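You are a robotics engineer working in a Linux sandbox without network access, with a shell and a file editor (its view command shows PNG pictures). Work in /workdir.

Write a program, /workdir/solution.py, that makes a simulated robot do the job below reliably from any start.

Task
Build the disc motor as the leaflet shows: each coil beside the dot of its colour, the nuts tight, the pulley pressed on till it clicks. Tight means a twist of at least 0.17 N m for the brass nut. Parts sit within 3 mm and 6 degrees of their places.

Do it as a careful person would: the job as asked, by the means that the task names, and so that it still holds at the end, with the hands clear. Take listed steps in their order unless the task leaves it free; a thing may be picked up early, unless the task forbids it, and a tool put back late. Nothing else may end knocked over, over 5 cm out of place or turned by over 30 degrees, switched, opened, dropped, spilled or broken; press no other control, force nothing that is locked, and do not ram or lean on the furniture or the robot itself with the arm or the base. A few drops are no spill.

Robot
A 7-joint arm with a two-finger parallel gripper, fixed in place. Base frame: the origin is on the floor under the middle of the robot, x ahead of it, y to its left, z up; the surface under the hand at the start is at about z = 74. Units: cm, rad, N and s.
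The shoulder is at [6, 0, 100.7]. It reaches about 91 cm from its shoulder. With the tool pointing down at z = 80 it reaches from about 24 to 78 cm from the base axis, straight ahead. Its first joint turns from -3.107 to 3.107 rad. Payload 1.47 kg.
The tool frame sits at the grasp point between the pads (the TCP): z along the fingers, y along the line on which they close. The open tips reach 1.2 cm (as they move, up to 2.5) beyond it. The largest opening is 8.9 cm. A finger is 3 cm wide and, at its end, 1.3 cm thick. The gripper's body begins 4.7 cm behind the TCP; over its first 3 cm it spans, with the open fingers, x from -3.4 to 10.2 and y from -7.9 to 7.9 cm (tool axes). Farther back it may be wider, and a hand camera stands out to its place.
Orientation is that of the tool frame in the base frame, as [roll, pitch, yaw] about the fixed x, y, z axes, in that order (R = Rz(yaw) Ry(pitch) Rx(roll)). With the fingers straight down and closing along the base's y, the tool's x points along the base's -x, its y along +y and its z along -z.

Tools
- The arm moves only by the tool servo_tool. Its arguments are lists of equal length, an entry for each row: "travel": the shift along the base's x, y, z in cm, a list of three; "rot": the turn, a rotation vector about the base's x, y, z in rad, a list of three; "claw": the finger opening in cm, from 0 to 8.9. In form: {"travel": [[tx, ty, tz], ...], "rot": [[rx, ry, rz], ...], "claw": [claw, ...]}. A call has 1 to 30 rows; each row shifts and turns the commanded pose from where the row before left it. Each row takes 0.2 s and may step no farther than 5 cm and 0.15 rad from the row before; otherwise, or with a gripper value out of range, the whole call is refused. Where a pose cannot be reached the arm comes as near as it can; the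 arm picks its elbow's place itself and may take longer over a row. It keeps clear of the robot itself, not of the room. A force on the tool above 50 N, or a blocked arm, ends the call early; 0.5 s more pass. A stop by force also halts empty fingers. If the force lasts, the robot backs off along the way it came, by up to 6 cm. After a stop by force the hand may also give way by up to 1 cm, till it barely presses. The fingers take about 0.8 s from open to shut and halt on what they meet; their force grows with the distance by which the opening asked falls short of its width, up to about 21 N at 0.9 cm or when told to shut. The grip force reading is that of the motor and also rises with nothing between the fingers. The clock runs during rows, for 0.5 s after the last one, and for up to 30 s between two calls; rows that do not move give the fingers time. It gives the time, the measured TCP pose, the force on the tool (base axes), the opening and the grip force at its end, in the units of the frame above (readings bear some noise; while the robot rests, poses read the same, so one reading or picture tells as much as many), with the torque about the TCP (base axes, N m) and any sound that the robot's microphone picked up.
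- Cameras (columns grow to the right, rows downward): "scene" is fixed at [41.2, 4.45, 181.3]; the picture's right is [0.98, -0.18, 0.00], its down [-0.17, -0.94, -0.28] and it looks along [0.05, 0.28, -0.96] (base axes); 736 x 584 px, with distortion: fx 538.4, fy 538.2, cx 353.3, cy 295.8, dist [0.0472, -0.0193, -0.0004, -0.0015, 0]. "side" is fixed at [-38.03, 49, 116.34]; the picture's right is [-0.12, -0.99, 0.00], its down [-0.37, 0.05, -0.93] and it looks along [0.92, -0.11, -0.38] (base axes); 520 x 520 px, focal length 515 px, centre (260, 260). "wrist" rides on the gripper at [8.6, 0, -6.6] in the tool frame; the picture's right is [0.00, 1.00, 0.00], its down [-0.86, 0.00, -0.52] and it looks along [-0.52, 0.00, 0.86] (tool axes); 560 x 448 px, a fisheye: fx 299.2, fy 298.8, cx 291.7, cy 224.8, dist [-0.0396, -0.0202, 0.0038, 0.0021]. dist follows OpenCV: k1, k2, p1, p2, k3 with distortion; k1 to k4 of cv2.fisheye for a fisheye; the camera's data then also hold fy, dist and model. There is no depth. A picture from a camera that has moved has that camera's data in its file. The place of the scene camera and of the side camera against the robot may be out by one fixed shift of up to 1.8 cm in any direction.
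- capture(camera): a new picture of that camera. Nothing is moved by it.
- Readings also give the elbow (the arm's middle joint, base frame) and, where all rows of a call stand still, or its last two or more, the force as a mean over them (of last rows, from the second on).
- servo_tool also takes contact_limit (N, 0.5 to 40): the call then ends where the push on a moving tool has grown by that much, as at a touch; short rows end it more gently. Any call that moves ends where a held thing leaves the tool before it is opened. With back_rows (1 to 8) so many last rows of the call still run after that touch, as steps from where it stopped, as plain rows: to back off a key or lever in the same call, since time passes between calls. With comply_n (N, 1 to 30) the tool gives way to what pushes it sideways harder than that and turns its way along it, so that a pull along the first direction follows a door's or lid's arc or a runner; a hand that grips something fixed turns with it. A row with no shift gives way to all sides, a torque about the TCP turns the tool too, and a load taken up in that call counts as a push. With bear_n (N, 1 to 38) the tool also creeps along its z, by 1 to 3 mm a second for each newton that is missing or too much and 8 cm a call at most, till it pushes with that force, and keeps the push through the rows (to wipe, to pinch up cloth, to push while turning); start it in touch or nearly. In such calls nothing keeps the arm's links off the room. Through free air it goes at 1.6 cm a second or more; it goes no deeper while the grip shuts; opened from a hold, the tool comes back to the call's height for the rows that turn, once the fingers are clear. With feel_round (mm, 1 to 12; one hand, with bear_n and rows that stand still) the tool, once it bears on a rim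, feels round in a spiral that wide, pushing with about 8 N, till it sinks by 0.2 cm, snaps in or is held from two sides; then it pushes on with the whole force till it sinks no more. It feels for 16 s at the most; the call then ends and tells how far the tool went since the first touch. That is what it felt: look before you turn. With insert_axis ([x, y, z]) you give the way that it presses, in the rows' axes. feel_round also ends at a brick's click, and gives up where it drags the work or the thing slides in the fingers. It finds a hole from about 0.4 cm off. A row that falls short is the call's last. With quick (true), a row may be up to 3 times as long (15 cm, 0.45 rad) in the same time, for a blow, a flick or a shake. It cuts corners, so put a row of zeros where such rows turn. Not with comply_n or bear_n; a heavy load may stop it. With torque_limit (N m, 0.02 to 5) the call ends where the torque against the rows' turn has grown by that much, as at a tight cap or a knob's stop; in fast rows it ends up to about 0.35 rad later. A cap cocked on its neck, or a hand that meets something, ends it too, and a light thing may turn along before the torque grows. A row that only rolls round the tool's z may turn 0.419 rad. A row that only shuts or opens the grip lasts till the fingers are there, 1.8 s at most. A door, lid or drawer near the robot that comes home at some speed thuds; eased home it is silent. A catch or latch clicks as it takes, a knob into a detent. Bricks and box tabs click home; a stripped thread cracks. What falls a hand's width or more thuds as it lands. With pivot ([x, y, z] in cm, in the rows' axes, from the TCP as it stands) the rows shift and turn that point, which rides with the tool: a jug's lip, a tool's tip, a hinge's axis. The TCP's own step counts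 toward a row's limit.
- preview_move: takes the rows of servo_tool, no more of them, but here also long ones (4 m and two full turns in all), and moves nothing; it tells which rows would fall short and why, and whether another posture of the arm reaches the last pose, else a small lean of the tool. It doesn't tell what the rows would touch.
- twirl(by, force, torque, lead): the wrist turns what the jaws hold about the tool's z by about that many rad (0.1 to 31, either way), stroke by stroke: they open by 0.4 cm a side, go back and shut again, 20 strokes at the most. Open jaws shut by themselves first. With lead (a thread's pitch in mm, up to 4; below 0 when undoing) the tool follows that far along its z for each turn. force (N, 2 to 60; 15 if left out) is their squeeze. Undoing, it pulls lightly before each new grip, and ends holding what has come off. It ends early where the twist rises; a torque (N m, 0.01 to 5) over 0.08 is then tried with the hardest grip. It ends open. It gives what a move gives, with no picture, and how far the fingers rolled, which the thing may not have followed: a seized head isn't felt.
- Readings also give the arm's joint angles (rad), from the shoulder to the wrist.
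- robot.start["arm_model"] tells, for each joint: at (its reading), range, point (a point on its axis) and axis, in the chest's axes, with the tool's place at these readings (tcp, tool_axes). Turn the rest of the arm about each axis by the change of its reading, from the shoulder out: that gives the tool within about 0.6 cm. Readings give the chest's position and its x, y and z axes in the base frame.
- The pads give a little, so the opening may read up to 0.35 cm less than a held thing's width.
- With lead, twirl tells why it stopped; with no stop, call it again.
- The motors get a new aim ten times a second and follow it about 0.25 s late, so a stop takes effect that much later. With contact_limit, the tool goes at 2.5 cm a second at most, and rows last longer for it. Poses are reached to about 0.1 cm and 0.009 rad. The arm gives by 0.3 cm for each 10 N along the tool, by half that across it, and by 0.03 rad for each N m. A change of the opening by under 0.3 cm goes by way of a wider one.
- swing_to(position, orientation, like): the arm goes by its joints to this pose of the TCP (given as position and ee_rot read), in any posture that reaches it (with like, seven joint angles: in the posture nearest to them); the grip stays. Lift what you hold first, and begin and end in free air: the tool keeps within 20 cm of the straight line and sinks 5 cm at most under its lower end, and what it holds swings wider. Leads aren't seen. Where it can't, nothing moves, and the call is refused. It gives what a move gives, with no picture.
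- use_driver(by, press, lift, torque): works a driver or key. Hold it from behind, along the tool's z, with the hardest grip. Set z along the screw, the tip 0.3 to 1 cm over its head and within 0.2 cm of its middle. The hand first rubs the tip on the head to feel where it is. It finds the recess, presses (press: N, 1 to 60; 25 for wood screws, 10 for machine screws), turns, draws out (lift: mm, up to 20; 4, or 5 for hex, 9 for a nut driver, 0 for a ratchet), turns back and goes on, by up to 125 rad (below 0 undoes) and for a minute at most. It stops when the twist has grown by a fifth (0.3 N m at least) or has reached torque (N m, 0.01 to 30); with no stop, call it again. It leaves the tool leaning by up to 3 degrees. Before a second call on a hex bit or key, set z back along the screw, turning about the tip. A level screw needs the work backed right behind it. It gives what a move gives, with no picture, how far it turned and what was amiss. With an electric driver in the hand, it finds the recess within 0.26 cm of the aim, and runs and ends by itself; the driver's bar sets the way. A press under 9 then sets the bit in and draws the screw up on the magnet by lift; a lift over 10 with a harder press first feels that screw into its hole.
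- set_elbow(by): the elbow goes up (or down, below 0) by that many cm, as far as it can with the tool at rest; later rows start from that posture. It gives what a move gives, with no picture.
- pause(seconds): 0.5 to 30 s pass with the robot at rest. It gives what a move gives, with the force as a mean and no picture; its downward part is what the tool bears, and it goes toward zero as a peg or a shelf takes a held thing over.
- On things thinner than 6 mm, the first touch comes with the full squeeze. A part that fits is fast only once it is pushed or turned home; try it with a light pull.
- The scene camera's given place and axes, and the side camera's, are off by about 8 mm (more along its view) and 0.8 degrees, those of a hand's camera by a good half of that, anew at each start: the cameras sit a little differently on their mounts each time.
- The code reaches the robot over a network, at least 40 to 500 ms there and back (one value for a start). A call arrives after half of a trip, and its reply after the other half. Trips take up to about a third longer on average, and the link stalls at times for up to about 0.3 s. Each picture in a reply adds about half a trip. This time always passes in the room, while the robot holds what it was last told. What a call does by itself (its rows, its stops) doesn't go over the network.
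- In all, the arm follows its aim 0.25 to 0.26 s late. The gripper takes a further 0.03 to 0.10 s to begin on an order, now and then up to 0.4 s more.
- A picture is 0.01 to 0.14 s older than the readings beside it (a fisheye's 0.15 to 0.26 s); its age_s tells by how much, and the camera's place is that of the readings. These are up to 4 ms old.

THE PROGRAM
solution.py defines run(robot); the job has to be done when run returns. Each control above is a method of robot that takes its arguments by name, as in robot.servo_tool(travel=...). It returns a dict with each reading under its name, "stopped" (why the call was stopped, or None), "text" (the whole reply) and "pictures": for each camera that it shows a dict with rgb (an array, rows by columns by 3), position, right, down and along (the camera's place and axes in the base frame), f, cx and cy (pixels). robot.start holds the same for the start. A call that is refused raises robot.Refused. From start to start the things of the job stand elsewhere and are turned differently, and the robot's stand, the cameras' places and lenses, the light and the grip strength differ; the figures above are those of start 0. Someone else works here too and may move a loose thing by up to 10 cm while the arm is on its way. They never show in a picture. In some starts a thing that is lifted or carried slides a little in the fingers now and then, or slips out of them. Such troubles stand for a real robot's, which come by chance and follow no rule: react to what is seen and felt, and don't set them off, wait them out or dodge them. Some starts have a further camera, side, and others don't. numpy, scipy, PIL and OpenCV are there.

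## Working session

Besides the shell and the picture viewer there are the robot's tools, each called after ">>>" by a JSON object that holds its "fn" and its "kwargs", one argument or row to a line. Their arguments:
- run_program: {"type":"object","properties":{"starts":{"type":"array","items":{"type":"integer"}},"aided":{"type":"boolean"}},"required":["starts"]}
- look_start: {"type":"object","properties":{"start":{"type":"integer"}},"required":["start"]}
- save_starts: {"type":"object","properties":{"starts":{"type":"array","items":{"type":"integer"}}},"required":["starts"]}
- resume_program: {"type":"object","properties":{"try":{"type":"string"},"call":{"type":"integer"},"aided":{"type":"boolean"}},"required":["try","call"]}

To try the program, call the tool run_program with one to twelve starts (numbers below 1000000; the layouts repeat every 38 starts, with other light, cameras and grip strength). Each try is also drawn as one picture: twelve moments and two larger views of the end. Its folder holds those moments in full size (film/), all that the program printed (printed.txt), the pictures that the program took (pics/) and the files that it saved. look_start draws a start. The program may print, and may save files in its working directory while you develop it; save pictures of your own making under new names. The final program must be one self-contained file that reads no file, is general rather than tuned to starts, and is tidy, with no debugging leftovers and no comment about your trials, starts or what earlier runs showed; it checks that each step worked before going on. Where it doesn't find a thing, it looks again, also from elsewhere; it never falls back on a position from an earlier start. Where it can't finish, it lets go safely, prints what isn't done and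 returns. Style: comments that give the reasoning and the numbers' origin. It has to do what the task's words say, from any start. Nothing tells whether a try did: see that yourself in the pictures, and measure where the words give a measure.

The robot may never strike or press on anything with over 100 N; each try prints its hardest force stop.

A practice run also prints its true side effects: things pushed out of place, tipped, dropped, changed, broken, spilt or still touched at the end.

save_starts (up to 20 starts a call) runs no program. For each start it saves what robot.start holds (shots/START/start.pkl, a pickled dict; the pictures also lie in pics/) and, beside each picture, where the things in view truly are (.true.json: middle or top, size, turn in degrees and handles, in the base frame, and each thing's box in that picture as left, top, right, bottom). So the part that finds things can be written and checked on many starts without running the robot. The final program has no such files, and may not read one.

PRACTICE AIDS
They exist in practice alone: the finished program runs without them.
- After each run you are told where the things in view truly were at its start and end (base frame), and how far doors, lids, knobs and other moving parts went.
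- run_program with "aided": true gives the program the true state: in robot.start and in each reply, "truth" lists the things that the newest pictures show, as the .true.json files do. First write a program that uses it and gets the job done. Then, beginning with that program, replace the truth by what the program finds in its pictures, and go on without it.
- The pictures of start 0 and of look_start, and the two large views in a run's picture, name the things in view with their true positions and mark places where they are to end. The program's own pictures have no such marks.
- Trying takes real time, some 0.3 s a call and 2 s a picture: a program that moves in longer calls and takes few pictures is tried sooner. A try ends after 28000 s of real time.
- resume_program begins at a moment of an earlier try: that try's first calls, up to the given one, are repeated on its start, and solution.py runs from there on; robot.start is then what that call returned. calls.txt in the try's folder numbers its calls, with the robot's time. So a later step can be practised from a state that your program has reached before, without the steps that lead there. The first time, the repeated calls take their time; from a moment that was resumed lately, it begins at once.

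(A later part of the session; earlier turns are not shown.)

```bash
cd /workdir; cat src/c_vision2.py
```

```text
# Spans of redness, blueness and brightness against the mat. Neutral grey has a redness near 0.11.
TONES = {
    'red': ((0.45, 9), (-0.4, 0.15), (-9, 9)),
    'yellow': ((-0.05, 0.5), (-9, -0.25), (-9, 9)),
    'blue': ((-9, 0.2), (0.17, 9), (-9, 9)),
    'copper': ((0.35, 9), (-9, -0.2), (-9, 9)),
    'green': ((-9, -0.05), (-9, -0.15), (-9, 9)),
    'brass': ((0.07, 0.45), (-0.8, 0), (-0.5, 9)),
    'grey': ((0.045, 0.25), (-0.13, 0.08), (-9, 9)),
    'black': ((-0.15, 0.3), (-0.2, 0.2), (-9, -0.4)),
    'teal': ((-0.6, -0.07), (-0.12, 0.12), (-9, 9)),
    'cream': ((0.08, 0.35), (-0.4, -0.06), (-0.2, 9)),
    'paper': ((0.07, 0.3), (-0.25, 0.02), (-0.1, 9)),
    'mat': ((-0.05, 0.05), (-0.05, 0.05), (-0.7, 9)),
}
COLOURS = ('red', 'yellow', 'blue')

# kind: tone and height of its broadest face, grid for the search, turn after which it looks alike
FACES = {
    'stator': ('grey', DECK, 0.6, 0), 'rack': ('cream', 1.15, 0.5, TAU / 2),
    'leaflet': ('paper', 2.5, 1.0, TAU), 'plate': ('teal', 0.4, 0.6, TAU / 3),
    'rotor': ('grey', 0.7, 0.5, 0), 'coil': (None, 2.4, 0.25, 0), 'pulley': ('red', 1.6, 0.25, 0),
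    'nut': ('brass', 1.95, 0.25, 0), 'bearing': ('grey', 1.2, 0.25, 0),
    'sleeve': ('black', 5.2, 0.2, 0), 'shaft': ('grey', 8.2, 0.2, 0),
}
# Edge scores that count as the real thing: about two thirds of what each gives in a clear view.
CONVINCING = {'stator': 0.3, 'rack': 0.4, 'leaflet': 0.3, 'plate': 0.22, 'rotor': 0.35, 'coil': 0.45,
              'pulley': 0.35, 'nut': 0.36, 'bearing': 0.27, 'sleeve': 0.33, 'shaft': 0.18}


def mat_tint(views):
    """The mat fills much of the views and is less red than floor, paper and metal."""
    values = np.vstack([tints(view.rgb[::4, ::4])[view.free[::4, ::4] > 0] for view in views])
    values = values[values[:, 2] > np.median(values[:, 2]) - 0.3, :2]
    mat = np.median(values[values[:, 0] < np.percentile(values[:, 0], 35)], 0)
    for _ in range(3):
        mat = np.median(values[np.abs(values - mat).max(1) < 0.04], 0)
    return mat


def tone_share(tone, views, points):
    """For each point, the share of the views in which it has this tone; steep views count most."""
    low, high = np.transpose(TONES[tone])
    share, total = 0.0, 0.02
    for view in views:
        pixels = view.project(points)
        values = sample(view.tints, pixels)
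        steepness = (view.eye - points)[..., 2] / np.linalg.norm(view.eye - points, axis=-1)
        weight = sample(view.free, pixels) * steepness ** 3
        share = share + weight * ((values > low) & (values < high)).all(-1)
        total = total + weight
    return (share / total).astype(np.float32)


def patch(thing, centre, radius, z):
    """Points on a small level circle of the thing."""
    return apply(thing.pose, np.array([[centre[0] + x, centre[1] + y, z]
                                       for x, y in around(radius, range(0, 360, 30))]))


def best_views(thing, views, count=4):
    middle = apply(thing.pose, [[0, 0, min(thing.shape.height, 5) / 2]])
    showing = [view for view in views if sample(view.free, view.project(middle))[0] > 0.5]
    return sorted(showing, key=lambda view: np.linalg.norm(view.eye - middle))[:count]


def blobs(kind, tone, views, centre, span, count):
    """Likely poses near centre: where the kind's outline is filled by its tone, and the rim isn't."""
    _, height, step, period = FACES[kind]
    shape = SHAPES[kind]

    def grid(half):
        axis = np.arange(-int(half / step), int(half / step) + 1) * step
        return np.stack(np.meshgrid(axis, axis, [0]), -1)[:, :, 0]

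    places, near = grid(span) + centre, grid(shape.radius + 2)
    heights = (0.4, height / 2, height) if kind == 'sleeve' else (height,)
    share = np.prod([tone_share(tone, views, places + z * UP) for z in heights], 0)
    turns = np.arange(0, period, 1.5 / shape.radius) if period else [0]
    x, y, r = shape.solids[np.abs(shape.solids[:, 4] - height) < 0.3, :3].T[:, :, None, None]
    responses = []
    for turn in turns:
        own = apply(make_pose(turn=-turn * UP), near)
        out = (np.hypot(own[..., 0] - x, own[..., 1] - y) - r).min(0)
        inside, rim = out < 0, (out > 0.3) & (out < 0.3 + 3 * step)
        responses.append(cv2.filter2D(share, -1, inside / inside.sum() - 0.8 * rim / rim.sum()))
        if kind == 'leaflet':  # it is set up to be read from the robot's side
            responses[-1] *= places @ heading(turn + TAU / 4) > 0.6 * np.hypot(places[..., 0], places[..., 1])
    best = np.max(responses, 0)
    poses = []
    while len(poses) < count and best.max() > 0.15:
        at = np.unravel_index(best.argmax(), best.shape)
        poses.append(make_pose(places[at], turns[np.argmax([r[at] for r in responses])] * UP))
        best[np.linalg.norm(places - places[at], axis=2) < np.clip(shape.radius, 1.5, 8)] = 0
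    return poses


def settle(thing, views, others, span):
    """Search within span of the thing's supposed place, fit it there and return its edge score."""
    turned = thing.shape.radius > 8
    slide(thing, views, others, span, max(0.1, span / 8))
    if turned:
        spin(thing, views, others, np.linspace(-1.2, 1.2, 13) / thing.shape.radius)
    return fit(thing, views, others, LEVEL_AND_YAW if turned else LEVEL)


def find_stator(views, table):
    """The stator, roughly: a grey disc, turned so that its green terminal block is in place."""
    found = []
    for pose in blobs('stator', 'grey', views, table * UP, 100, 4):
        stator = Thing('stator', pose)
        turns = np.arange(0, TAU, 0.05)
        block = np.array([[x, y, 2.8] for x in np.linspace(-2, 2, 9) for y in (-7.4, -8.0, -8.6)])
        points = np.array([apply(nudged(pose, [0, 0, 0, 0, 0, turn]), block) for turn in turns])
        green = tone_share('green', views, points).mean(1)
        stator.pose = nudged(pose, [0, 0, 0, 0, 0, np.angle((green ** 3 * np.exp(1j * turns)).sum())])
        showing = best_views(stator, views, 1)
        if showing:
            slide(stator, showing, (), 2.5, 0.25)
            spin(stator, showing, (), np.linspace(-0.3, 0.3, 21))
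            score = settle(stator, showing, (), 1.0)
            found.append((score + green.max(), stator))
    return max(found, key=lambda f: f[0])[1] if found else None


def find(kind, colour, views, centre, span, count, others):
    """Up to count things of this kind that stand near centre, apart from the others; best first."""
    poses = blobs(kind, colour or FACES[kind][0], views, centre, span, count + 10)
    if kind == 'shaft':  # its sides mirror the mat, so its holes in the rack are tried as well
        poses += [make_pose(apply(rack.pose, [x, 0, 0.1])) for rack in others if rack.kind == 'rack'
                  for x in RACK_HOLES]
    candidates = []
    for pose in poses:
        thing = Thing(kind, pose, colour)
        showing = best_views(thing, views)
        on_mat = showing and tone_share('mat', showing, patch(thing, (0, 0), thing.shape.radius + 3, 0)).mean() > 0.15
        if on_mat and np.hypot(*thing.position[:2]) < 105 and not overlaps(thing, others):
            thing.score = settle(thing, showing, others, 3 * FACES[kind][2])
            candidates.append(thing)
    found = []
    for thing in sorted(candidates, key=lambda thing: -thing.score):
        if thing.score > CONVINCING[kind] and not overlaps(thing, [*others, *found]):
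            found.append(thing)
    log('find', kind, colour, [round(t.score, 2) for t in found], [round(t.score, 2) for t in candidates if t not in found and t.score > 0.15])  #DBG
    return found[:count]


def overlaps(thing, others):
    """Whether the thing's middle lies within something else; only the shaft belongs in the rack."""
    for other in others:
        if other is not thing and (thing.kind, other.kind) != ('shaft', 'rack'):
            x, y, r = other.shape.solids[:, :3].T
            middle = other.local(thing.position)
            if (np.hypot(middle[0] - x, middle[1] - y) < r + 0.5).any():
                return True
    return False



# ---------------------------------------------------------------- finding what has fallen

def own_tone(kind, colour, views, points):
    tones = (colour, 'copper') if colour else (FACES[kind][0],)
    return np.minimum(sum(tone_share(tone, views, points) for tone in tones), 1)


def peaks(places, strength, spacing, count):
    found, strength = [], strength.copy()
    while len(found) < count and strength.max() > 0.05:
        found.append((strength.max(), places.reshape(-1, 3)[strength.argmax()]))
        strength[np.linalg.norm(places - found[-1][1], axis=-1) < spacing] = 0
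    return found


def unclaimed(places, things, margin):
    """1 for the places that lie outside all of the things."""
    result = np.ones(places.shape[:-1], np.float32)
    for thing in things:
        near = np.hypot(*np.moveaxis(places - thing.position, -1, 0)[:2]) < thing.shape.radius + margin
        local = thing.local(places[near])
        x, y, r, bottom, top = thing.shape.solids.T[:, :, None]
        inside = ((np.hypot(local[:, 0] - x, local[:, 1] - y) < r + margin)
                  & (local[:, 2] > bottom - margin) & (local[:, 2] < top + margin))
        result[near] *= ~inside.any(0)
    return result


def spots_on_bench(kind, colour, views, centre, others, count):
    """Where something of this part's size covers the mat that none of the others accounts for."""
    shape, step = SHAPES[kind], 0.4
    axis = np.arange(-70, 70, step)
    places = (lattice(axis, axis, [min(shape.radius, shape.height / 2)]) + centre).reshape(len(axis), -1, 3)
    free = unclaimed(places, others, 0.6)
    covered = (1 - tone_share('mat', views, places)) ** 2 * free
    strength = cv2.GaussianBlur(covered * (1 + own_tone(kind, colour, views, places)) / 2,
                                (0, 0), 0.4 * shape.extent / step)
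    reach = int((shape.extent + 3) / step)
    rim = np.hypot(*np.mgrid[-reach:reach + 1, -reach:reach + 1]) * step - shape.extent - 2
    rim = np.abs(rim) < 1
    return peaks(places, strength - cv2.filter2D(covered, -1, rim / rim.sum()), 2 * shape.extent, count)


def spots_on_motor(kind, colour, views, stator, others, count):
    """Where all views show this part's tone, in free space on and round the stator."""
    shape, step = SHAPES[kind], 0.4
    axis = np.arange(-13, 13, step)
    places = (lattice(axis, axis, np.arange(0.4, 12, step)) + stator.position).reshape(len(axis), len(axis), -1, 3)
    share = own_tone(kind, colour, views, places) ** 3 * unclaimed(places, others, 0.3)
    return peaks(places, gaussian_filter(share, 0.4 * shape.extent / step), shape.extent, count)


def attitudes(kind, resting):
    """The ways a part may be tipped, 15 degrees apart; on the open bench it stands or lies flat."""
    widest = 3 if SHAPES[kind].radius > 5 else 6 if kind in TWO_ENDED else 12
    for steps in range(0, widest + 1, 6 if resting else 1):
        lean = steps * TAU / 24
        for way in np.linspace(0, TAU, int((36 if resting else 24) * np.sin(lean)) + 1, endpoint=False):
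            for turn in np.arange(0, TAU / 3, 0.1) if kind == 'plate' else [0]:
                yield make_pose(turn=lean * heading(way)) @ make_pose(turn=turn * UP)


def locate(kind, colour, centre, views, others, table):
    """The part near centre, in the attitude that explains the most edges."""
    shape = SHAPES[kind]
    room = cKDTree(np.vstack([other.skin for other in others])).query(centre)[0]
    resting = room > shape.extent + 0.5 and centre[2] < table + 3
    axis = np.arange(-1.2, 1.3, 0.2 if resting else 0.3)
    shifts = lattice(axis, axis, [0] if resting else axis[1:-1])
    tries = []
    for attitude in attitudes(kind, resting):
        thing = Thing(kind, make_pose(centre) @ attitude @ make_pose(-shape.middle), colour)
        gap = thing.skin[:, 2].min() - table
        thing.pose[2, 3] -= gap if resting or gap < 0 else 0
        result = evidence(thing, views, others, shifts, coarse=True)
        result[shifts[:, 2] < -max(gap, 0) - 0.2] = -np.inf
        thing.pose[:3, 3] += shifts[result.argmax()]
        tries.append((result.max(), thing))
    best = [thing for _, thing in sorted(tries, key=lambda pair: -pair[0])[:8]]
    best += [best[0].flipped()] * (kind in ('nut', 'pulley', 'shaft'))
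    for thing in best:
        thing.score = fit(thing, views, others, ANY_WAY, (5, 3, 2, 1.5))
    thing = max(best, key=lambda thing: evidence(thing, views, others)[0])
    log('locate', kind, centre, 'rest' * resting, [(round(t.score, 2), int(evidence(t, views, others)[0]), int(np.degrees(lean_of(t.pose)))) for t in best], thing.middle, thing.pose[:3, 2])  #DBG
    if kind in TWO_ENDED and thing.pose[2, 2] < 0:
        thing = thing.flipped()
    if lean_of(thing.pose) < 0.15 and abs(thing.position[2] - table) < 0.3:
        thing.pose = make_pose([*thing.position[:2], table], yaw_of(thing.pose) * UP)
    thing.score = fit(thing, views, others, LEVEL_AND_YAW, (1.5,))
    return thing
```

```bash
cd /workdir; cat src/d_arm.py
```

```text
# ---------------------------------------------------------------- the arm

# An aim is the array [x, y, z, yaw, tilt]. yaw is the side of the hand on which the camera
# stands; a tilt above 0 swings the fingers up toward that side. The fingers always close level.

# Link lengths, from the robot's arm_model.
SHOULDER = np.array([6.0, 0.0, 100.7])
UPPER_ARM, FOREARM, WRIST_OFFSET, HAND_LENGTH = 29.77, 35.12, 7.6, 24.68
STRETCH = UPPER_ARM + FOREARM - 0.9  # kept in hand, as a straight elbow steers badly
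ROLL_LIMIT = 2.85                    # the last joint ends at 3.1 rad
OPEN = 8.9
BENCH_HEIGHT = 74.0                  # as given; the calibration measures it

# Palm, camera, flange and wrist (offset to any side) as x, y and z spans in the tool frame.
BODY = [((-3.8, 3.8), (-6.6, 6.6), (-16, -5.2)), ((3, 10.3), (-2.6, 2.6), (-13, -4.7)),
        ((-7, 7), (-6, 6), (-30, -12)), ((-12, 12), (-12, 12), (-30, -20.5))]
# The tilts at which camera and wrist just clear the bench. They are a right angle apart, so a
# lying part gripped at one of them stands at the other.
STEEPEST = (-0.55, 1.02)


class Trouble(Exception):
    """A step didn't work out; the bench has to be looked over before the next try."""


def bearing_of(point):
    return np.arctan2(point[1] - SHOULDER[1], point[0] - SHOULDER[0])


def range_of(point):
    return np.hypot(point[0] - SHOULDER[0], point[1] - SHOULDER[1])


def polar_aim(bearing, distance, z, yaw, tilt):
    return np.array([*(SHOULDER + distance * heading(bearing))[:2], z, yaw, tilt])


def hand_pose(aim):
    pose = make_pose(aim[:3])
    pose[:3, :3] = Rotation.from_euler('xyz', [np.pi, -aim[4], aim[3]]).as_matrix()
    return pose


def raised(aim, by):
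    return aim + [0, 0, by, 0, 0]


def wrist_distance(aim):
    """From the shoulder to the wrist joint, with the wrist's offset turned toward the shoulder."""
    axis = hand_pose(aim)[:3, 2]
    flange = aim[:3] - HAND_LENGTH * axis - SHOULDER
    along = flange @ axis
    return np.hypot(along, np.linalg.norm(flange - along * axis) - WRIST_OFFSET)


def reachable(aim):
    """Neither too far nor too near; and a steep tilt only roughly in the plane of the arm."""
    sideways = abs(aim[3] - bearing_of(aim)) > 1.3 and not -0.3 < aim[4] < 0.55
    return 17 < wrist_distance(aim) < STRETCH and upright_posture(aim)[5] > -1.5 and not sideways


def within_reach(aim):
    """The aim, drawn in toward the shoulder as far as needed."""
    while wrist_distance(aim) > STRETCH + 0.3 and range_of(aim) > 30:
        aim = polar_aim(bearing_of(aim), range_of(aim) - 0.3, *aim[2:])
    return aim


def upright_posture(aim):
    """Joint angles with the elbow straight above the line to the hand, which leaves the last
    joint its whole range. The two constants are the bends built into upper arm and forearm."""
    bearing, axis = bearing_of(aim), hand_pose(aim)[:3, 2]
    pitch = np.arctan2(axis @ heading(bearing), -axis[2])
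    out = range_of(aim) - HAND_LENGTH * np.sin(pitch) - WRIST_OFFSET * np.cos(pitch)
    up = aim[2] - SHOULDER[2] + HAND_LENGTH * np.cos(pitch) - WRIST_OFFSET * np.sin(pitch)
    span = np.clip(np.hypot(out, up), 10, STRETCH)
    elbow = np.arccos((span ** 2 - UPPER_ARM ** 2 - FOREARM ** 2) / (2 * UPPER_ARM * FOREARM))
    upper = np.arctan2(out, up) - np.arccos((UPPER_ARM ** 2 + span ** 2 - FOREARM ** 2) / (2 * UPPER_ARM * span))
    second, fourth = upper - 0.1773, elbow + 0.1773 + 0.2226
    return [bearing, second, 0.0, fourth, 0.0, np.pi - pitch - second - fourth, bearing - aim[3]]


def path(start, end, step):
    """Aims from start to end, on an arc round the shoulder, no more than step or 0.14 rad apart."""
    a, b = ([bearing_of(aim), range_of(aim), *aim[2:]] for aim in (start, end))
    length = np.linalg.norm([(b[0] - a[0]) * max(a[1], b[1]), b[1] - a[1], b[2] - a[2]])
    count = int(max(length / step, np.hypot(b[3] - a[3], b[4] - a[4]) / 0.14)) + 1
    return [polar_aim(*values) for values in np.linspace(a, b, count + 1)[1:]]


def clearance(aim, boxes, points):
    """The least distance from the points to boxes that ride on the hand; below 0 in overlap."""
    hand = hand_pose(aim)
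    local = ((points - hand[:3, 3]) @ hand[:3, :3]).astype(np.float32)
    local = local[(np.abs(local[:, :2]) < 15).all(1) & (local[:, 2] < 12)]
    boxes = np.array(boxes, np.float32)
    out = np.maximum(boxes[:, None, :, 0] - local, local - boxes[:, None, :, 1])
    return (np.linalg.norm(np.maximum(out, 0), axis=2) + np.minimum(out.max(2), 0)).min(initial=5)


def lowest(aim, boxes):
    """The height of the boxes' lowest corner."""
    return aim[2] + (np.array(boxes) * hand_pose(aim)[2, :3, None]).min(2).sum(1).min()


class Arm:
    """Keeps the commanded aim, as servo_tool takes only steps from the last one."""

    def __init__(self, robot):
        self.robot = robot
        self.claw = OPEN
        self.mount, self.mat = MOUNT, None
        self.aim = None
        self.sounds = ''
        self.note(robot.start)

    def note(self, reply):
        self.reply, self.gap = reply, reply['finger_gap']
        self.sounds += str(reply.get('heard') or '')
        self.hand = make_pose(reply['position'])
        self.hand[:3, :3] = Rotation.from_euler('xyz', reply['ee_rot']).as_matrix()
        if self.aim is not None: log('   ', reply['clock'], self.hand[:3, 3], 'e', self.hand[:3, 3] - self.aim[:3], (Rotation.from_matrix(self.hand[:3, :3] @ hand_pose(self.aim)[:3, :3].T).as_rotvec() * 100).round(1), 'F', np.array(reply['force']), 'g', self.gap, 'q', np.array(reply['joint angles'])[[2, 6]], (reply['stopped'] or '')[:110], reply.get('heard', ''))  #DBG
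        return reply

    def catch_up(self):
        """After a call that ended early or steered itself, the aim is where the hand now is."""
        position = self.hand[:3, 3]
        rough = bearing_of(position) - self.reply['joint angles'][6]  # tells which whole turn it is
        self.aim = np.array([*position, rough + wrap(yaw_of(self.hand) - rough),
                             np.arctan2(self.hand[2, 0], -self.hand[2, 2])])

    def swing(self, aim):
        """Go to the aim by the joints. This also sets the posture and wipes out summed errors."""
        orientation = Rotation.from_matrix(hand_pose(aim)[:3, :3]).as_euler('xyz')
        reply = self.robot.swing_to(position=aim[:3].tolist(), orientation=orientation.tolist(),
                                    like=[float(angle) for angle in upright_posture(aim)])
        self.aim = aim
        if self.note(reply)['stopped']:
            self.catch_up()
            raise Trouble(reply['stopped'])

    def rows(self, aims, **options):
        """Run through the aims, one row each; tells why that ended early, if it did."""
        for first in range(0, len(aims), 30):
            poses = [hand_pose(aim) for aim in (self.aim, *aims[first:first + 30])]
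            pairs = list(zip(poses, poses[1:]))
            reply = self.robot.servo_tool(
                travel=[(b[:3, 3] - a[:3, 3]).tolist() for a, b in pairs],
                rot=[Rotation.from_matrix(b[:3, :3] @ a[:3, :3].T).as_rotvec().tolist() for a, b in pairs],
                claw=[self.claw] * len(pairs), **options)
            self.aim = aims[first + len(pairs) - 1]
            stopped = self.note(reply)['stopped'] or ('out of reach' in reply['text'] and 'out of reach')
            if stopped:
                if stopped == 'out of reach': log('SHORT', [l for l in reply['text'].split('\n') if 'out of' in l])  #DBG
                self.catch_up()
                return stopped
        return None

    def move(self, *aims, step=3.0, **options):
        starts = (self.aim, *aims)
        return self.rows([aim for a, b in zip(starts, aims) for aim in path(a, b, step)], **options)

    def grip(self, opening):
        self.claw = opening
        self.rows([self.aim])

    def look(self):
        """A picture lags the readings by up to 0.26 s, so the arm has to come to rest first."""
        self.note(self.robot.pause(seconds=0.5))
        picture = self.robot.capture(camera='wrist')['pictures']['wrist']
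        view = View(picture, self.hand[:3, 3], self.gap, self.mount)
        if self.mat is not None:
            view.set_mat(self.mat)
        self.looks = getattr(self, 'looks', 0) + 1; log('look', self.looks)  #DBG
        job = self.job; pickle.dump(dict(pic={k: v for k, v in picture.items() if k != 'rgb'}, tcp=self.hand[:3, 3], gap=self.gap, mount=self.mount, mat=self.mat, things=[(t.kind, t.pose, t.colour) for t in (job.things() if job.stator else [])], held=job.held and (job.held.kind, job.grasp, job.held.colour)), DUMP); DUMP.flush()  #DBG
        return view


    def look_from(self, aims):
        """A view from each of the aims that the arm can get to."""
        views = []
        for aim in aims:
            try:
                self.swing(aim)
            except self.robot.Refused:
                log('REFUSED', aim)  #DBG
                continue
            views.append(self.look())
        return views
```

```bash
cd /workdir; sed -n 1,400p src/e_job.py
```

```text
# ---------------------------------------------------------------- the job

# width: where the part is gripped. tips: height of the finger tips above its foot, which keeps
# them off whatever stands round its seat. span: the stretch of its axis that has this width.
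Grip = namedtuple('Grip', 'width tips span')
GRIPS = {'bearing': Grip(2.8, 0.65, (0.1, 1.1)), 'coil': Grip(3.2, 1.35, (0.1, 2.3)),
         'shaft': Grip(1.2, 6.1, (4.5, 7.0)), 'rotor': Grip(2.8, 1.0, (1.1, 2.1)),
         'sleeve': Grip(1.6, 3.2, (2.8, 4.8)), 'plate': Grip(4.0, 0.6, (0.65, 1.25)),
         'nut': Grip(2.5, 0.9, (0.9, 1.9)), 'pulley': Grip(3.4, 0.3, (0.1, 1.5))}
# A way to grip a part; plain if the hand is upright on an upright part, as most seats need it.
Plan = namedtuple('Plan', 'merit room aim width opening plain')

ROLLS = np.linspace(-ROLL_LIMIT, ROLL_LIMIT, 39)
STROKE, PITCH, THREAD = 5.4, 0.1, 8.3  # one turn of the wrist; the studs' pitch; where a nut bites


class Seat:
    """A part's place on the stator; entry is the height at which its foot first meets anything."""

    def __init__(self, name, kind, place, height, entry):
        self.name, self.kind, self.place, self.height, self.entry = name, kind, place, height, entry
        self.colour, self.done = None, False


def leaflet_steps():
    """The seats in the leaflet's order. Heights are above the stator's foot."""
    middle, shaft_top, stud_top = (0, 0), 10.1, 9.0
    return [Seat('lower bearing', 'bearing', middle, DECK, 2.35),
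            *[Seat('coil', 'coil', pole, DECK, 4.3) for pole in POLES],
            Seat('shaft', 'shaft', middle, 1.9, 3.0),
            Seat('rotor', 'rotor', middle, 4.55, shaft_top),
            *[Seat('sleeve', 'sleeve', stud, DECK, stud_top) for stud in STUDS],
            Seat('bearing plate', 'plate', middle, 7.0, shaft_top),
            Seat('upper bearing', 'bearing', middle, 7.4, shaft_top),
            *[Seat('nut', 'nut', stud, 7.7, stud_top) for stud in STUDS],
            Seat('pulley', 'pulley', middle, 8.9, shaft_top)]


def aim_with(tool_point, point, yaw, tilt):
    """The aim that brings a point of the hand to a point of the room."""
    return np.array([*(point - hand_pose([0, 0, 0, yaw, tilt])[:3, :3] @ tool_point), yaw, tilt])


def way_to_rest(axis):
    """For a held part with this axis (tool frame): the least lean at which the hand can put it
    down (upright, lying or on its head) and the hand's tilt for that."""
    if abs(axis[1]) > 0.7:  # held by its ends
        return TAU / 4, 0.0
    for lean in (0, TAU / 4, -TAU / 4, np.pi):
        tilt = wrap(np.arctan2(axis[0], -axis[2]) + lean)
        if STEEPEST[0] - 0.17 < tilt < STEEPEST[1] + 0.17:  # a lean of 0.12 rad rights itself
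            return abs(lean), np.clip(tilt, STEEPEST[0] - 0.05, STEEPEST[1] + 0.05)


def upright_plans(thing, points, rolls, tilts):
    """Grasps from above. A tilted hand reaches farther, but pinches with its fingers' low corners."""
    width, tips, _ = GRIPS[thing.kind]
    for tilt, roll in lattice(tilts, rolls):
        yaw, ahead = bearing_of(thing.position) + roll, max(0.4, 1.5 - 2.2 * tilt)
        height = tips if thing.kind == 'plate' else max(0.3, tips - ahead * np.tan(tilt))
        corner = thing.position - ahead * heading(yaw) + height * UP
        aim = aim_with([-1.5, 0, finger_tip(width)], corner, yaw, tilt)
        if reachable(aim) and reachable(raised(aim, 4)):
            for spare in (1.4, 0.7):
                room = clearance(aim, finger_boxes(width + spare) + BODY, points)
                merit = 4 * min(room, 0.4) + min(room, 1.5) + 0.4 * spare - 0.1 * abs(roll)
                yield Plan(merit - (1.5 + tilt) * (tilt > 0), room, aim, width, width + spare, tilt == 0)


def awkward_plans(thing, points, table):
    """Grasps of a fallen or hemmed-in part. The fingers close level, so they must close across
    its axis, or along it if it lies flat. Grasps that can bring it nearer to upright rank first."""
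    shape, axis, bearing = thing.shape, thing.pose[:3, 2], bearing_of(thing.middle)
    width, _, span = GRIPS[thing.kind]
    line = apply(thing.pose, np.outer(np.linspace(*span, 9), UP))
    along = np.arctan2(axis[1], axis[0]) - bearing
    rolls = ROLLS[1::3] if abs(axis[2]) > 0.99 else wrap(along + np.array([0, np.pi]))
    ways = [(roll, width, line) for roll in rolls]
    if abs(axis[2]) < 0.1 and shape.height < 6:
        ends = thing.middle + np.outer(np.linspace(-0.6, 0.6, 9), UP)
        ways += [(wrap(along + side), shape.height, ends) for side in (-TAU / 4, TAU / 4)]
    points = np.vstack([points, thing.skin])
    for (roll, width, line), tilt in product(ways, (*STEEPEST, -0.25, 0, 0.25, 0.5, 0.75)):
        yaw, tip, axes = bearing + roll, finger_tip(width), hand_pose([0, 0, 0, bearing + roll, tilt])[:3, :3]
        lean, last_tilt = way_to_rest(axis @ axes)
        progress = lean < lean_of(thing.pose) - 0.7
        last_up = hand_pose([0, 0, 0, 0, last_tilt])[2, :3]
        last_foot = ((thing.skin - line[4]) @ axes @ last_up).min()
        for x, depth in lattice(np.arange(-1.2, 1.3, 0.3), np.arange(0.2, 1.9, 0.2)):
            held = (line - line[4]) @ axes + [x, 0, tip - depth]
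            cover = np.mean((np.abs(held[:, 0]) < 1.4) & (held[:, 2] < tip - 0.1)) * np.linalg.norm(line[8] - line[0])
            aim = aim_with(held[4], line[4], yaw, tilt)
            # The fingers must clear the bench now, and again when the part is put down.
            if (abs(roll) > ROLL_LIMIT or cover < 0.4 or lowest(aim, finger_boxes(width)) < table + 0.12
                    or lowest([0, 0, 0, 0, last_tilt], finger_boxes(width)) < held[4] @ last_up + last_foot + 0.1
                    or lowest(aim, BODY) < table + 0.6 or not (reachable(aim) and reachable(raised(aim, 4)))):
                continue
            for spare in (1.4, 0.7):
                room = clearance(aim, finger_boxes(width + spare) + BODY, points)
                merit = (10 * min(room, 0.25) + min(room, 0.7) + min(cover, 1.2) + min(1.5 - abs(x), depth, 0.7)
                         + 1.5 * progress - 0.5 * (width != GRIPS[thing.kind].width) - 0.1 * abs(roll) - 0.3 * abs(tilt))
                yield Plan(merit, room, aim, width, width + spare, False)


class Job:
    def __init__(self, robot):
        self.arm = Arm(robot)
        self.arm.job = self  #DBG
        self.seats = leaflet_steps()
        self.stator = None
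        self.fixtures, self.loose = [], []
        # The part in the hand, its pose in the hand's frame and the fingers' gap on it.
        self.held = self.grasp = self.width = None
        self.bench = None  # an outline that is known to lie on the bench
        # The scene camera is pointed at the work, which tells where to look. Its axis is followed
        # down to the bench's given height.
        scene = robot.start['pictures']['scene']
        eye, along = np.array(scene['position']), np.array(scene['along'])
        self.facing = bearing_of(eye + along * (BENCH_HEIGHT - eye[2]) / along[2])

    @property
    def table(self):
        return self.stator.position[2]

    def seat_position(self, seat, height):
        return apply(self.stator.pose, [*seat.place, height])

    def seated(self, seat):
        return Thing(seat.kind, self.stator.pose @ make_pose([*seat.place, seat.height]), seat.colour)

    def motor(self):
        return [self.stator, *[self.seated(seat) for seat in self.seats if seat.done]]

    def things(self, but=None):
        return [thing for thing in (*self.motor(), *self.fixtures, *self.loose) if thing is not but]

    def obstacles(self, but=None):
        """Points on all that is in the way. The hand comes from above, so overhangs reach down."""
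        overhangs = [part.skin - depth * UP for part in self.motor()[1:] if part.shape.radius > 5
                     for depth in (1.5, 3.0)]
        return np.vstack([thing.skin for thing in self.things(but)] + overhangs)

    # ------------------------------------------------------------ moving about

    def travel(self, goal):
        """Up, across and down, as low as what stands on the way allows."""
        arm, points = self.arm, self.obstacles()
        boxes = finger_boxes(max(arm.claw, arm.gap)) + BODY
        if self.held:
            skin = apply(self.grasp, self.held.shape.skin)
            boxes.append(np.transpose([skin.min(0), skin.max(0)]))

        def clear(aim):
            return lowest(aim, boxes) > self.table + 1.0 and clearance(aim, boxes, points) > 1.0

        for z in np.arange(min(arm.aim[2], goal[2], 105), 106, 0.75):
            first, last = (within_reach(raised(aim, max(0, z - aim[2]))) for aim in (arm.aim, goal))
            if clear(first) and clear(last) and all(map(clear, path(first, last, 1.5))):
                break
        log('travel', goal, 'z', z)  #DBG
        if self.held and DROPS.get(self.step): self.drop_test(first, last)  #DBG
        # The servo cuts corners by what it covers in its 0.25 s lag, so the top gets a row of rest.
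        stopped = arm.rows(path(arm.aim, first, 2.0) + [first] + path(first, last, 3.5))
        if stopped in (None, 'out of reach'):
            arm.swing(last)  # on a long way the servo lets the elbow wander
            stopped = np.abs(goal - last).max() > 0.1 and arm.move(goal, step=1.5)
        if stopped:
            raise Trouble(f'the arm was stopped on its way ({stopped})')

    def drop_test(self, first, last):  #DBG
        arm = self.arm; share = DROPS[self.step].pop(0); way = path(first, last, 3.5); k = max(1, int(round(share * len(way))))  #DBG
        if share < 0: return  #DBG
        arm.rows(path(arm.aim, first, 2.0) + [first] + way[:k]); arm.claw = arm.gap + 1.5  #DBG
        arm.rows((way[k:k + 2] + [way[min(k + 1, len(way) - 1)]] * 4)[:4]); raise Trouble('TEST DROP')  #DBG

    def withdraw(self):
        """Straight up to above everything, the leaflet included, and open."""
        arm = self.arm
        if arm.aim is None:
            arm.note(arm.robot.servo_tool(travel=[[0, 0, max(0, 106 - arm.hand[2, 3]) / 8]] * 8,
                                          rot=[[0, 0, 0]] * 8, claw=[OPEN] * 8))
            return
        arm.move(within_reach(raised(arm.aim, max(0, 103 - arm.aim[2]))))
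        arm.grip(OPEN)

    # ------------------------------------------------------------ looking over the bench

    def fan(self, shift):
        """Views straight down from two arcs; the fingers hide different strips in each."""
        self.withdraw()
        # Beyond 1.9 rad the arm would meet the robot's own body.
        bearings = np.linspace(*np.clip(self.facing + shift + np.array([-1.3, 1.3]), -1.9, 1.9), 11)
        if bearing_of(self.arm.hand[:3, 3]) > self.facing:
            bearings = bearings[::-1]
        # 0.543 rad is the camera's own slant.
        views = self.arm.look_from([polar_aim(bearing, (60, 38)[i % 2], 103, bearing, 0.543)
                                    for i, bearing in enumerate(bearings)])
        if len(views) < 3:
            raise Trouble('the arm could not get over the bench')
        return views

    def views_round(self, point):
        """Close views from above and from three sides, well clear of all that is known."""
        views, boxes, points = [], finger_boxes(OPEN) + BODY, self.obstacles()
        self.arm.grip(OPEN)
        for roll, tilt in ((-2.0, 0), (0, 0), (0, 0.5), (2.0, 0)):
            aim = within_reach(aim_with([0, 0, 9], point, bearing_of(point) + roll, tilt))
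            while clearance(aim, boxes, points) < 4:
                aim = within_reach(raised(aim, 1))
            self.travel(aim)
            views.append(self.arm.look())
        return views

    def first_look(self, views):
        """Find the stator, calibrate the camera on it and read its dots."""
        arm = self.arm
        arm.mat = mat_tint(views)
        for view in views:
            view.set_mat(arm.mat)
        stator = find_stator(views, BENCH_HEIGHT)
        if stator is None or settle(stator, best_views(stator, views, 1), (), 1) < 0.2:
            raise Trouble('the stator was not found')
        # Different rolls and tilts tell the camera's offsets apart from the stator's place.
        aims = [aim_with([0, 0, 15], stator.position + DECK * UP, bearing_of(stator.position) + roll, tilt)
                for roll, tilt in ((0, 0.6), (1.0, 0.35), (2.2, 0), (0, 0), (-1.0, 0.35), (-2.2, 0))]
        aims = [within_reach(raised(aim, max(0, stator.position[2] + 17 - aim[2]))) for aim in aims]
        arm.swing(within_reach(raised(aims[0], 103 - aims[0][2])))
        close = arm.look_from(aims)
        mount = calibrate(stator, close + best_views(stator, views, 3))
        log('mount', (np.linalg.inv(MOUNT) @ mount)[:3, 3], stator.position, np.degrees(yaw_of(stator.pose)), [round(scores(stator, [v])[0], 2) for v in close])  #DBG
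        if len(close) < 4 or min(scores(stator, [view])[0] for view in close) < CONVINCING['stator']:
            raise Trouble('the views of the stator disagree')
        for view in views:
            view.set_mount(mount)
        for seat, dot in zip([seat for seat in self.seats if seat.kind == 'coil'], DOTS):
            points = patch(stator, dot, 0.25, DECK)
            seat.colour = max(COLOURS, key=lambda colour: tone_share(colour, close, points).mean())
        if any(sum(seat.colour == colour for seat in self.seats) != 2 for colour in COLOURS):
            raise Trouble('the dots could not be read')
        arm.mount, self.stator = mount, stator

    def follow_stator(self, views):
        """Find the stator again, which may have been pushed by up to 12 cm and turned."""
        if settle(self.stator, best_views(self.stator, views), self.motor()[1:], 0.6) > CONVINCING['stator']:
            return
        showing = best_views(self.stator, views, 3)
        guesses = [Thing('stator', nudged(self.stator.pose, [0, 0, 0, 0, 0, turn]))
                   for turn in np.linspace(-0.9, 0.9, 31)]
        self.stator = max(guesses, key=lambda guess: slide(guess, showing, (), 12, 0.4))
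        if settle(self.stator, best_views(self.stator, views), (), 0.6) < 0.15:
            raise Trouble('the stator was not found')

    def survey(self, attempt):
        """List afresh the parts that are still to be fitted. Later attempts look from other places."""
        last_seen = self.arm.hand[:3, 3]
        views = self.fan((0, 0.13, -0.13, 0.3, -0.3)[attempt % 5])
        if self.stator is None:
            self.first_look(views)
        else:
            self.follow_stator(views)
        centre = polar_aim(self.facing, 45, self.table, 0, 0)[:3]
        for kind in ('leaflet', 'rack'):
            if all(thing.kind != kind for thing in self.fixtures):
                self.fixtures += find(kind, None, views, centre, 80, 1, [self.stator])
        wanted = Counter((seat.kind, seat.colour) for seat in self.seats if not seat.done)
        known, self.loose = self.loose, []
        for kind, colour in sorted(wanted, key=lambda part: list(FACES).index(part[0])):
            self.loose += find(kind, colour, views, centre, 80, wanted[kind, colour], self.things())
        for t in self.things()[len(self.motor()):]: log('  ', t.kind, t.colour or '', t.position, t.score)  #DBG
        # From afar a fallen part can pass for a standing one, so newcomers get a closer look.
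        for thing in list(self.loose):
            if self.bench is None:
                trusted = thing.score > 1.2 * CONVINCING[thing.kind]
            else:
                trusted = any(old.kind == thing.kind and old.upright
                              and np.linalg.norm(old.position - thing.position) < 0.4 for old in known)
            if not trusted:
                self.loose.remove(thing)
                self.examine(thing.kind, thing.colour, thing.middle)
        if self.bench is None:
            self.bench = cv2.convexHull(np.float32([t.position[:2] for t in (self.stator, *self.loose)]))
        for kind, colour in (wanted - Counter((t.kind, t.colour) for t in self.loose)).elements():
            self.hunt(kind, colour, views, centre, last_seen)

    def examine(self, kind, colour, centre):
        """Look closely for a part near centre, however it lies, and list it if it is there."""
        views, others = self.views_round(centre), self.things()
        thing = locate(kind, colour, centre, views, others, self.table)
        twin = any(np.linalg.norm(thing.middle - other.middle) < 1 for other in others if other.kind == kind)
        log('EXAMINED', kind, thing.score, 'twin' * twin, thing.middle, 'lean', np.degrees(lean_of(thing.pose)))  #DBG
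        if twin or thing.score < CONVINCING[kind]:
            return None
        self.loose.append(thing)
        return thing

    def hunt(self, kind, colour, views, centre, last_seen):
        """A part that isn't standing on the bench has fallen over, or onto the motor."""
        spots = spots_on_bench(kind, colour, views, centre, self.things(), 8)
        spots = [(strength - 0.003 * np.linalg.norm(spot - last_seen), spot) for strength, spot in spots
                 if range_of(spot) < 90 and abs(bearing_of(spot)) < 1.9]
        spots = sorted(spots, key=lambda pair: -pair[0])[:3]
        log('HUNT', kind, colour, [(round(float(s), 2), p) for s, p in spots])  #DBG
        if spots and spots[0][0] > 0.1 and self.examine(kind, colour, spots.pop(0)[1]):
            return
        views = self.views_round(self.stator.position + 5 * UP)
        spots = spots_on_motor(kind, colour, views, self.stator, self.things(), 3) + spots
        log('HUNT motor', [(round(float(s), 2), p) for s, p in spots])  #DBG
        for _, spot in spots:
            if self.examine(kind, colour, spot):
                return

    def check_stator(self, view):
        before = self.stator.pose
        others = [*self.things(), *([self.held] if self.held else [])]
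        score = fit(self.stator, [view], others, LEVEL_AND_YAW)
        if score < CONVINCING['stator']:
            score = settle(self.stator, [view], others, 1.5)
        log('stator', score, self.stator.position - before[:3, 3], np.degrees(wrap(yaw_of(self.stator.pose) - yaw_of(before))))  #DBG
        if score < 0.2:
            self.stator.pose = before
            raise Trouble('the stator is not where it was')

    # ------------------------------------------------------------ picking up and setting down

    def plan_grasp(self, thing, rolls=ROLLS):
        points = self.obstacles(thing)
        points = points[np.hypot(*(points - thing.middle).T[:2]) < 35]
        plans = list(upright_plans(thing, points, rolls, (0, 0.2, 0.35, 0.5, 0.65, 0.8))) if thing.upright else []
        plan = max(plans, key=lambda plan: plan.merit, default=None)
        if not thing.upright or (plan and plan.room < 0.1):
            plans = list(awkward_plans(thing, points, self.table))
            if thing.kind in TWO_ENDED and lean_of(thing.pose) > 0.8:
                # Either end may become the foot; the hand's side of the part then decides.
                plans += awkward_plans(thing.flipped(), points, self.table)
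            other = max(plans, key=lambda plan: plan.merit, default=None)
            if plan is None or (other and other.room > plan.room + 0.1):
                plan = other
        log('plan', thing.kind, plan and [np.round(x, 2) for x in plan[:5]])  #DBG
        return plan

    def pick(self, thing, plan):
        """Grip the thing and measure how it sits in the hand."""
        arm = self.arm
        log('PICK', thing.kind, thing.colour, thing.position)  #DBG
        if plan is None:
            raise Trouble(f'the {thing.kind} is out of reach')
        rise = thing.skin[:, 2].max() - lowest(plan.aim, finger_boxes(plan.width))
        arm.claw = max(plan.opening, min(arm.claw, plan.opening + 1))
        self.travel(within_reach(raised(plan.aim, rise + 1.8)))
        arm.grip(plan.opening)
        # The thing may have been moved while the arm was on its way, so the last look is from close by.
        seen = Thing(thing.kind, thing.pose)
        score = settle(seen, [arm.look()], self.things(thing), 0.8)
        log('hover', thing.kind, score, seen.position - thing.position)  #DBG
        shift = seen.position - thing.position
        if score < CONVINCING[thing.kind] * (1 if thing.upright else 0.6):
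            self.loose.remove(thing)
            raise Trouble(f'the {thing.kind} is not where it was')
        aim = plan.aim
        if thing.upright and aim[4] >= 0:  # a grazing view would tell less than the earlier ones did
            aim, thing.pose = aim + [*shift, 0, 0], seen.pose
        if arm.move(raised(aim, rise + 0.8), aim, step=0.45, contact_limit=5) and arm.aim[2] > aim[2] + 0.25:
            self.loose.remove(thing)
            raise Trouble(f'the fingers met something on the way down to the {thing.kind}')
        arm.grip(0)
        self.loose.remove(thing)
        if abs(arm.gap - plan.width) > 0.35:
            arm.grip(plan.opening)
            raise Trouble(f'the fingers missed the {thing.kind}')
        view = arm.look()
        # The fingers have pushed it into their middle.
        closing = view.hand[:3, 1]
        thing.pose = make_pose(closing * (closing @ (view.hand[:3, 3] - thing.middle))) @ thing.pose
        before = thing.position.copy()  #DBG
        if thing.upright:
            score = settle(thing, [view], self.things(), 0.3)
        self.held, self.grasp, self.width = thing, np.linalg.inv(view.hand) @ thing.pose, arm.gap
        log('gripped', score, thing.position - before, 'in hand', self.grasp[:3, 3])  #DBG
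        if not thing.upright:
            self.check_held(view)
        if thing.kind in TWO_ENDED and way_to_rest(-self.grasp[:3, 2])[0] < way_to_rest(self.grasp[:3, 2])[0]:
            self.grasp = Thing(thing.kind, self.grasp).flipped().pose

    def check_grip(self):
        if self.arm.gap < self.width - 0.6:
            kind, self.held = self.held.kind, None
            raise Trouble(f'the {kind} slipped out of the fingers')

    def check_held(self, view):
        """Measure how the part sits now: it can slide along the pads and pitch between them."""
        self.check_grip()
        thing, (across, closing, along) = self.held, view.hand[:3, :3].T
        thing.pose, others = view.hand @ self.grasp, self.things()
        known = scores(thing, [view], others)[0]
        steps = lattice(np.linspace(-0.8, 0.8, 17), np.linspace(-0.8, 0.8, 17))
        shifts, pads = steps @ [across, along], apply(view.hand, [0, 0, finger_tip(self.width) - 0.5])
        tries = [(0, Thing(thing.kind, thing.pose))]
        for pitch in np.linspace(-0.3, 0.3, 13):
```

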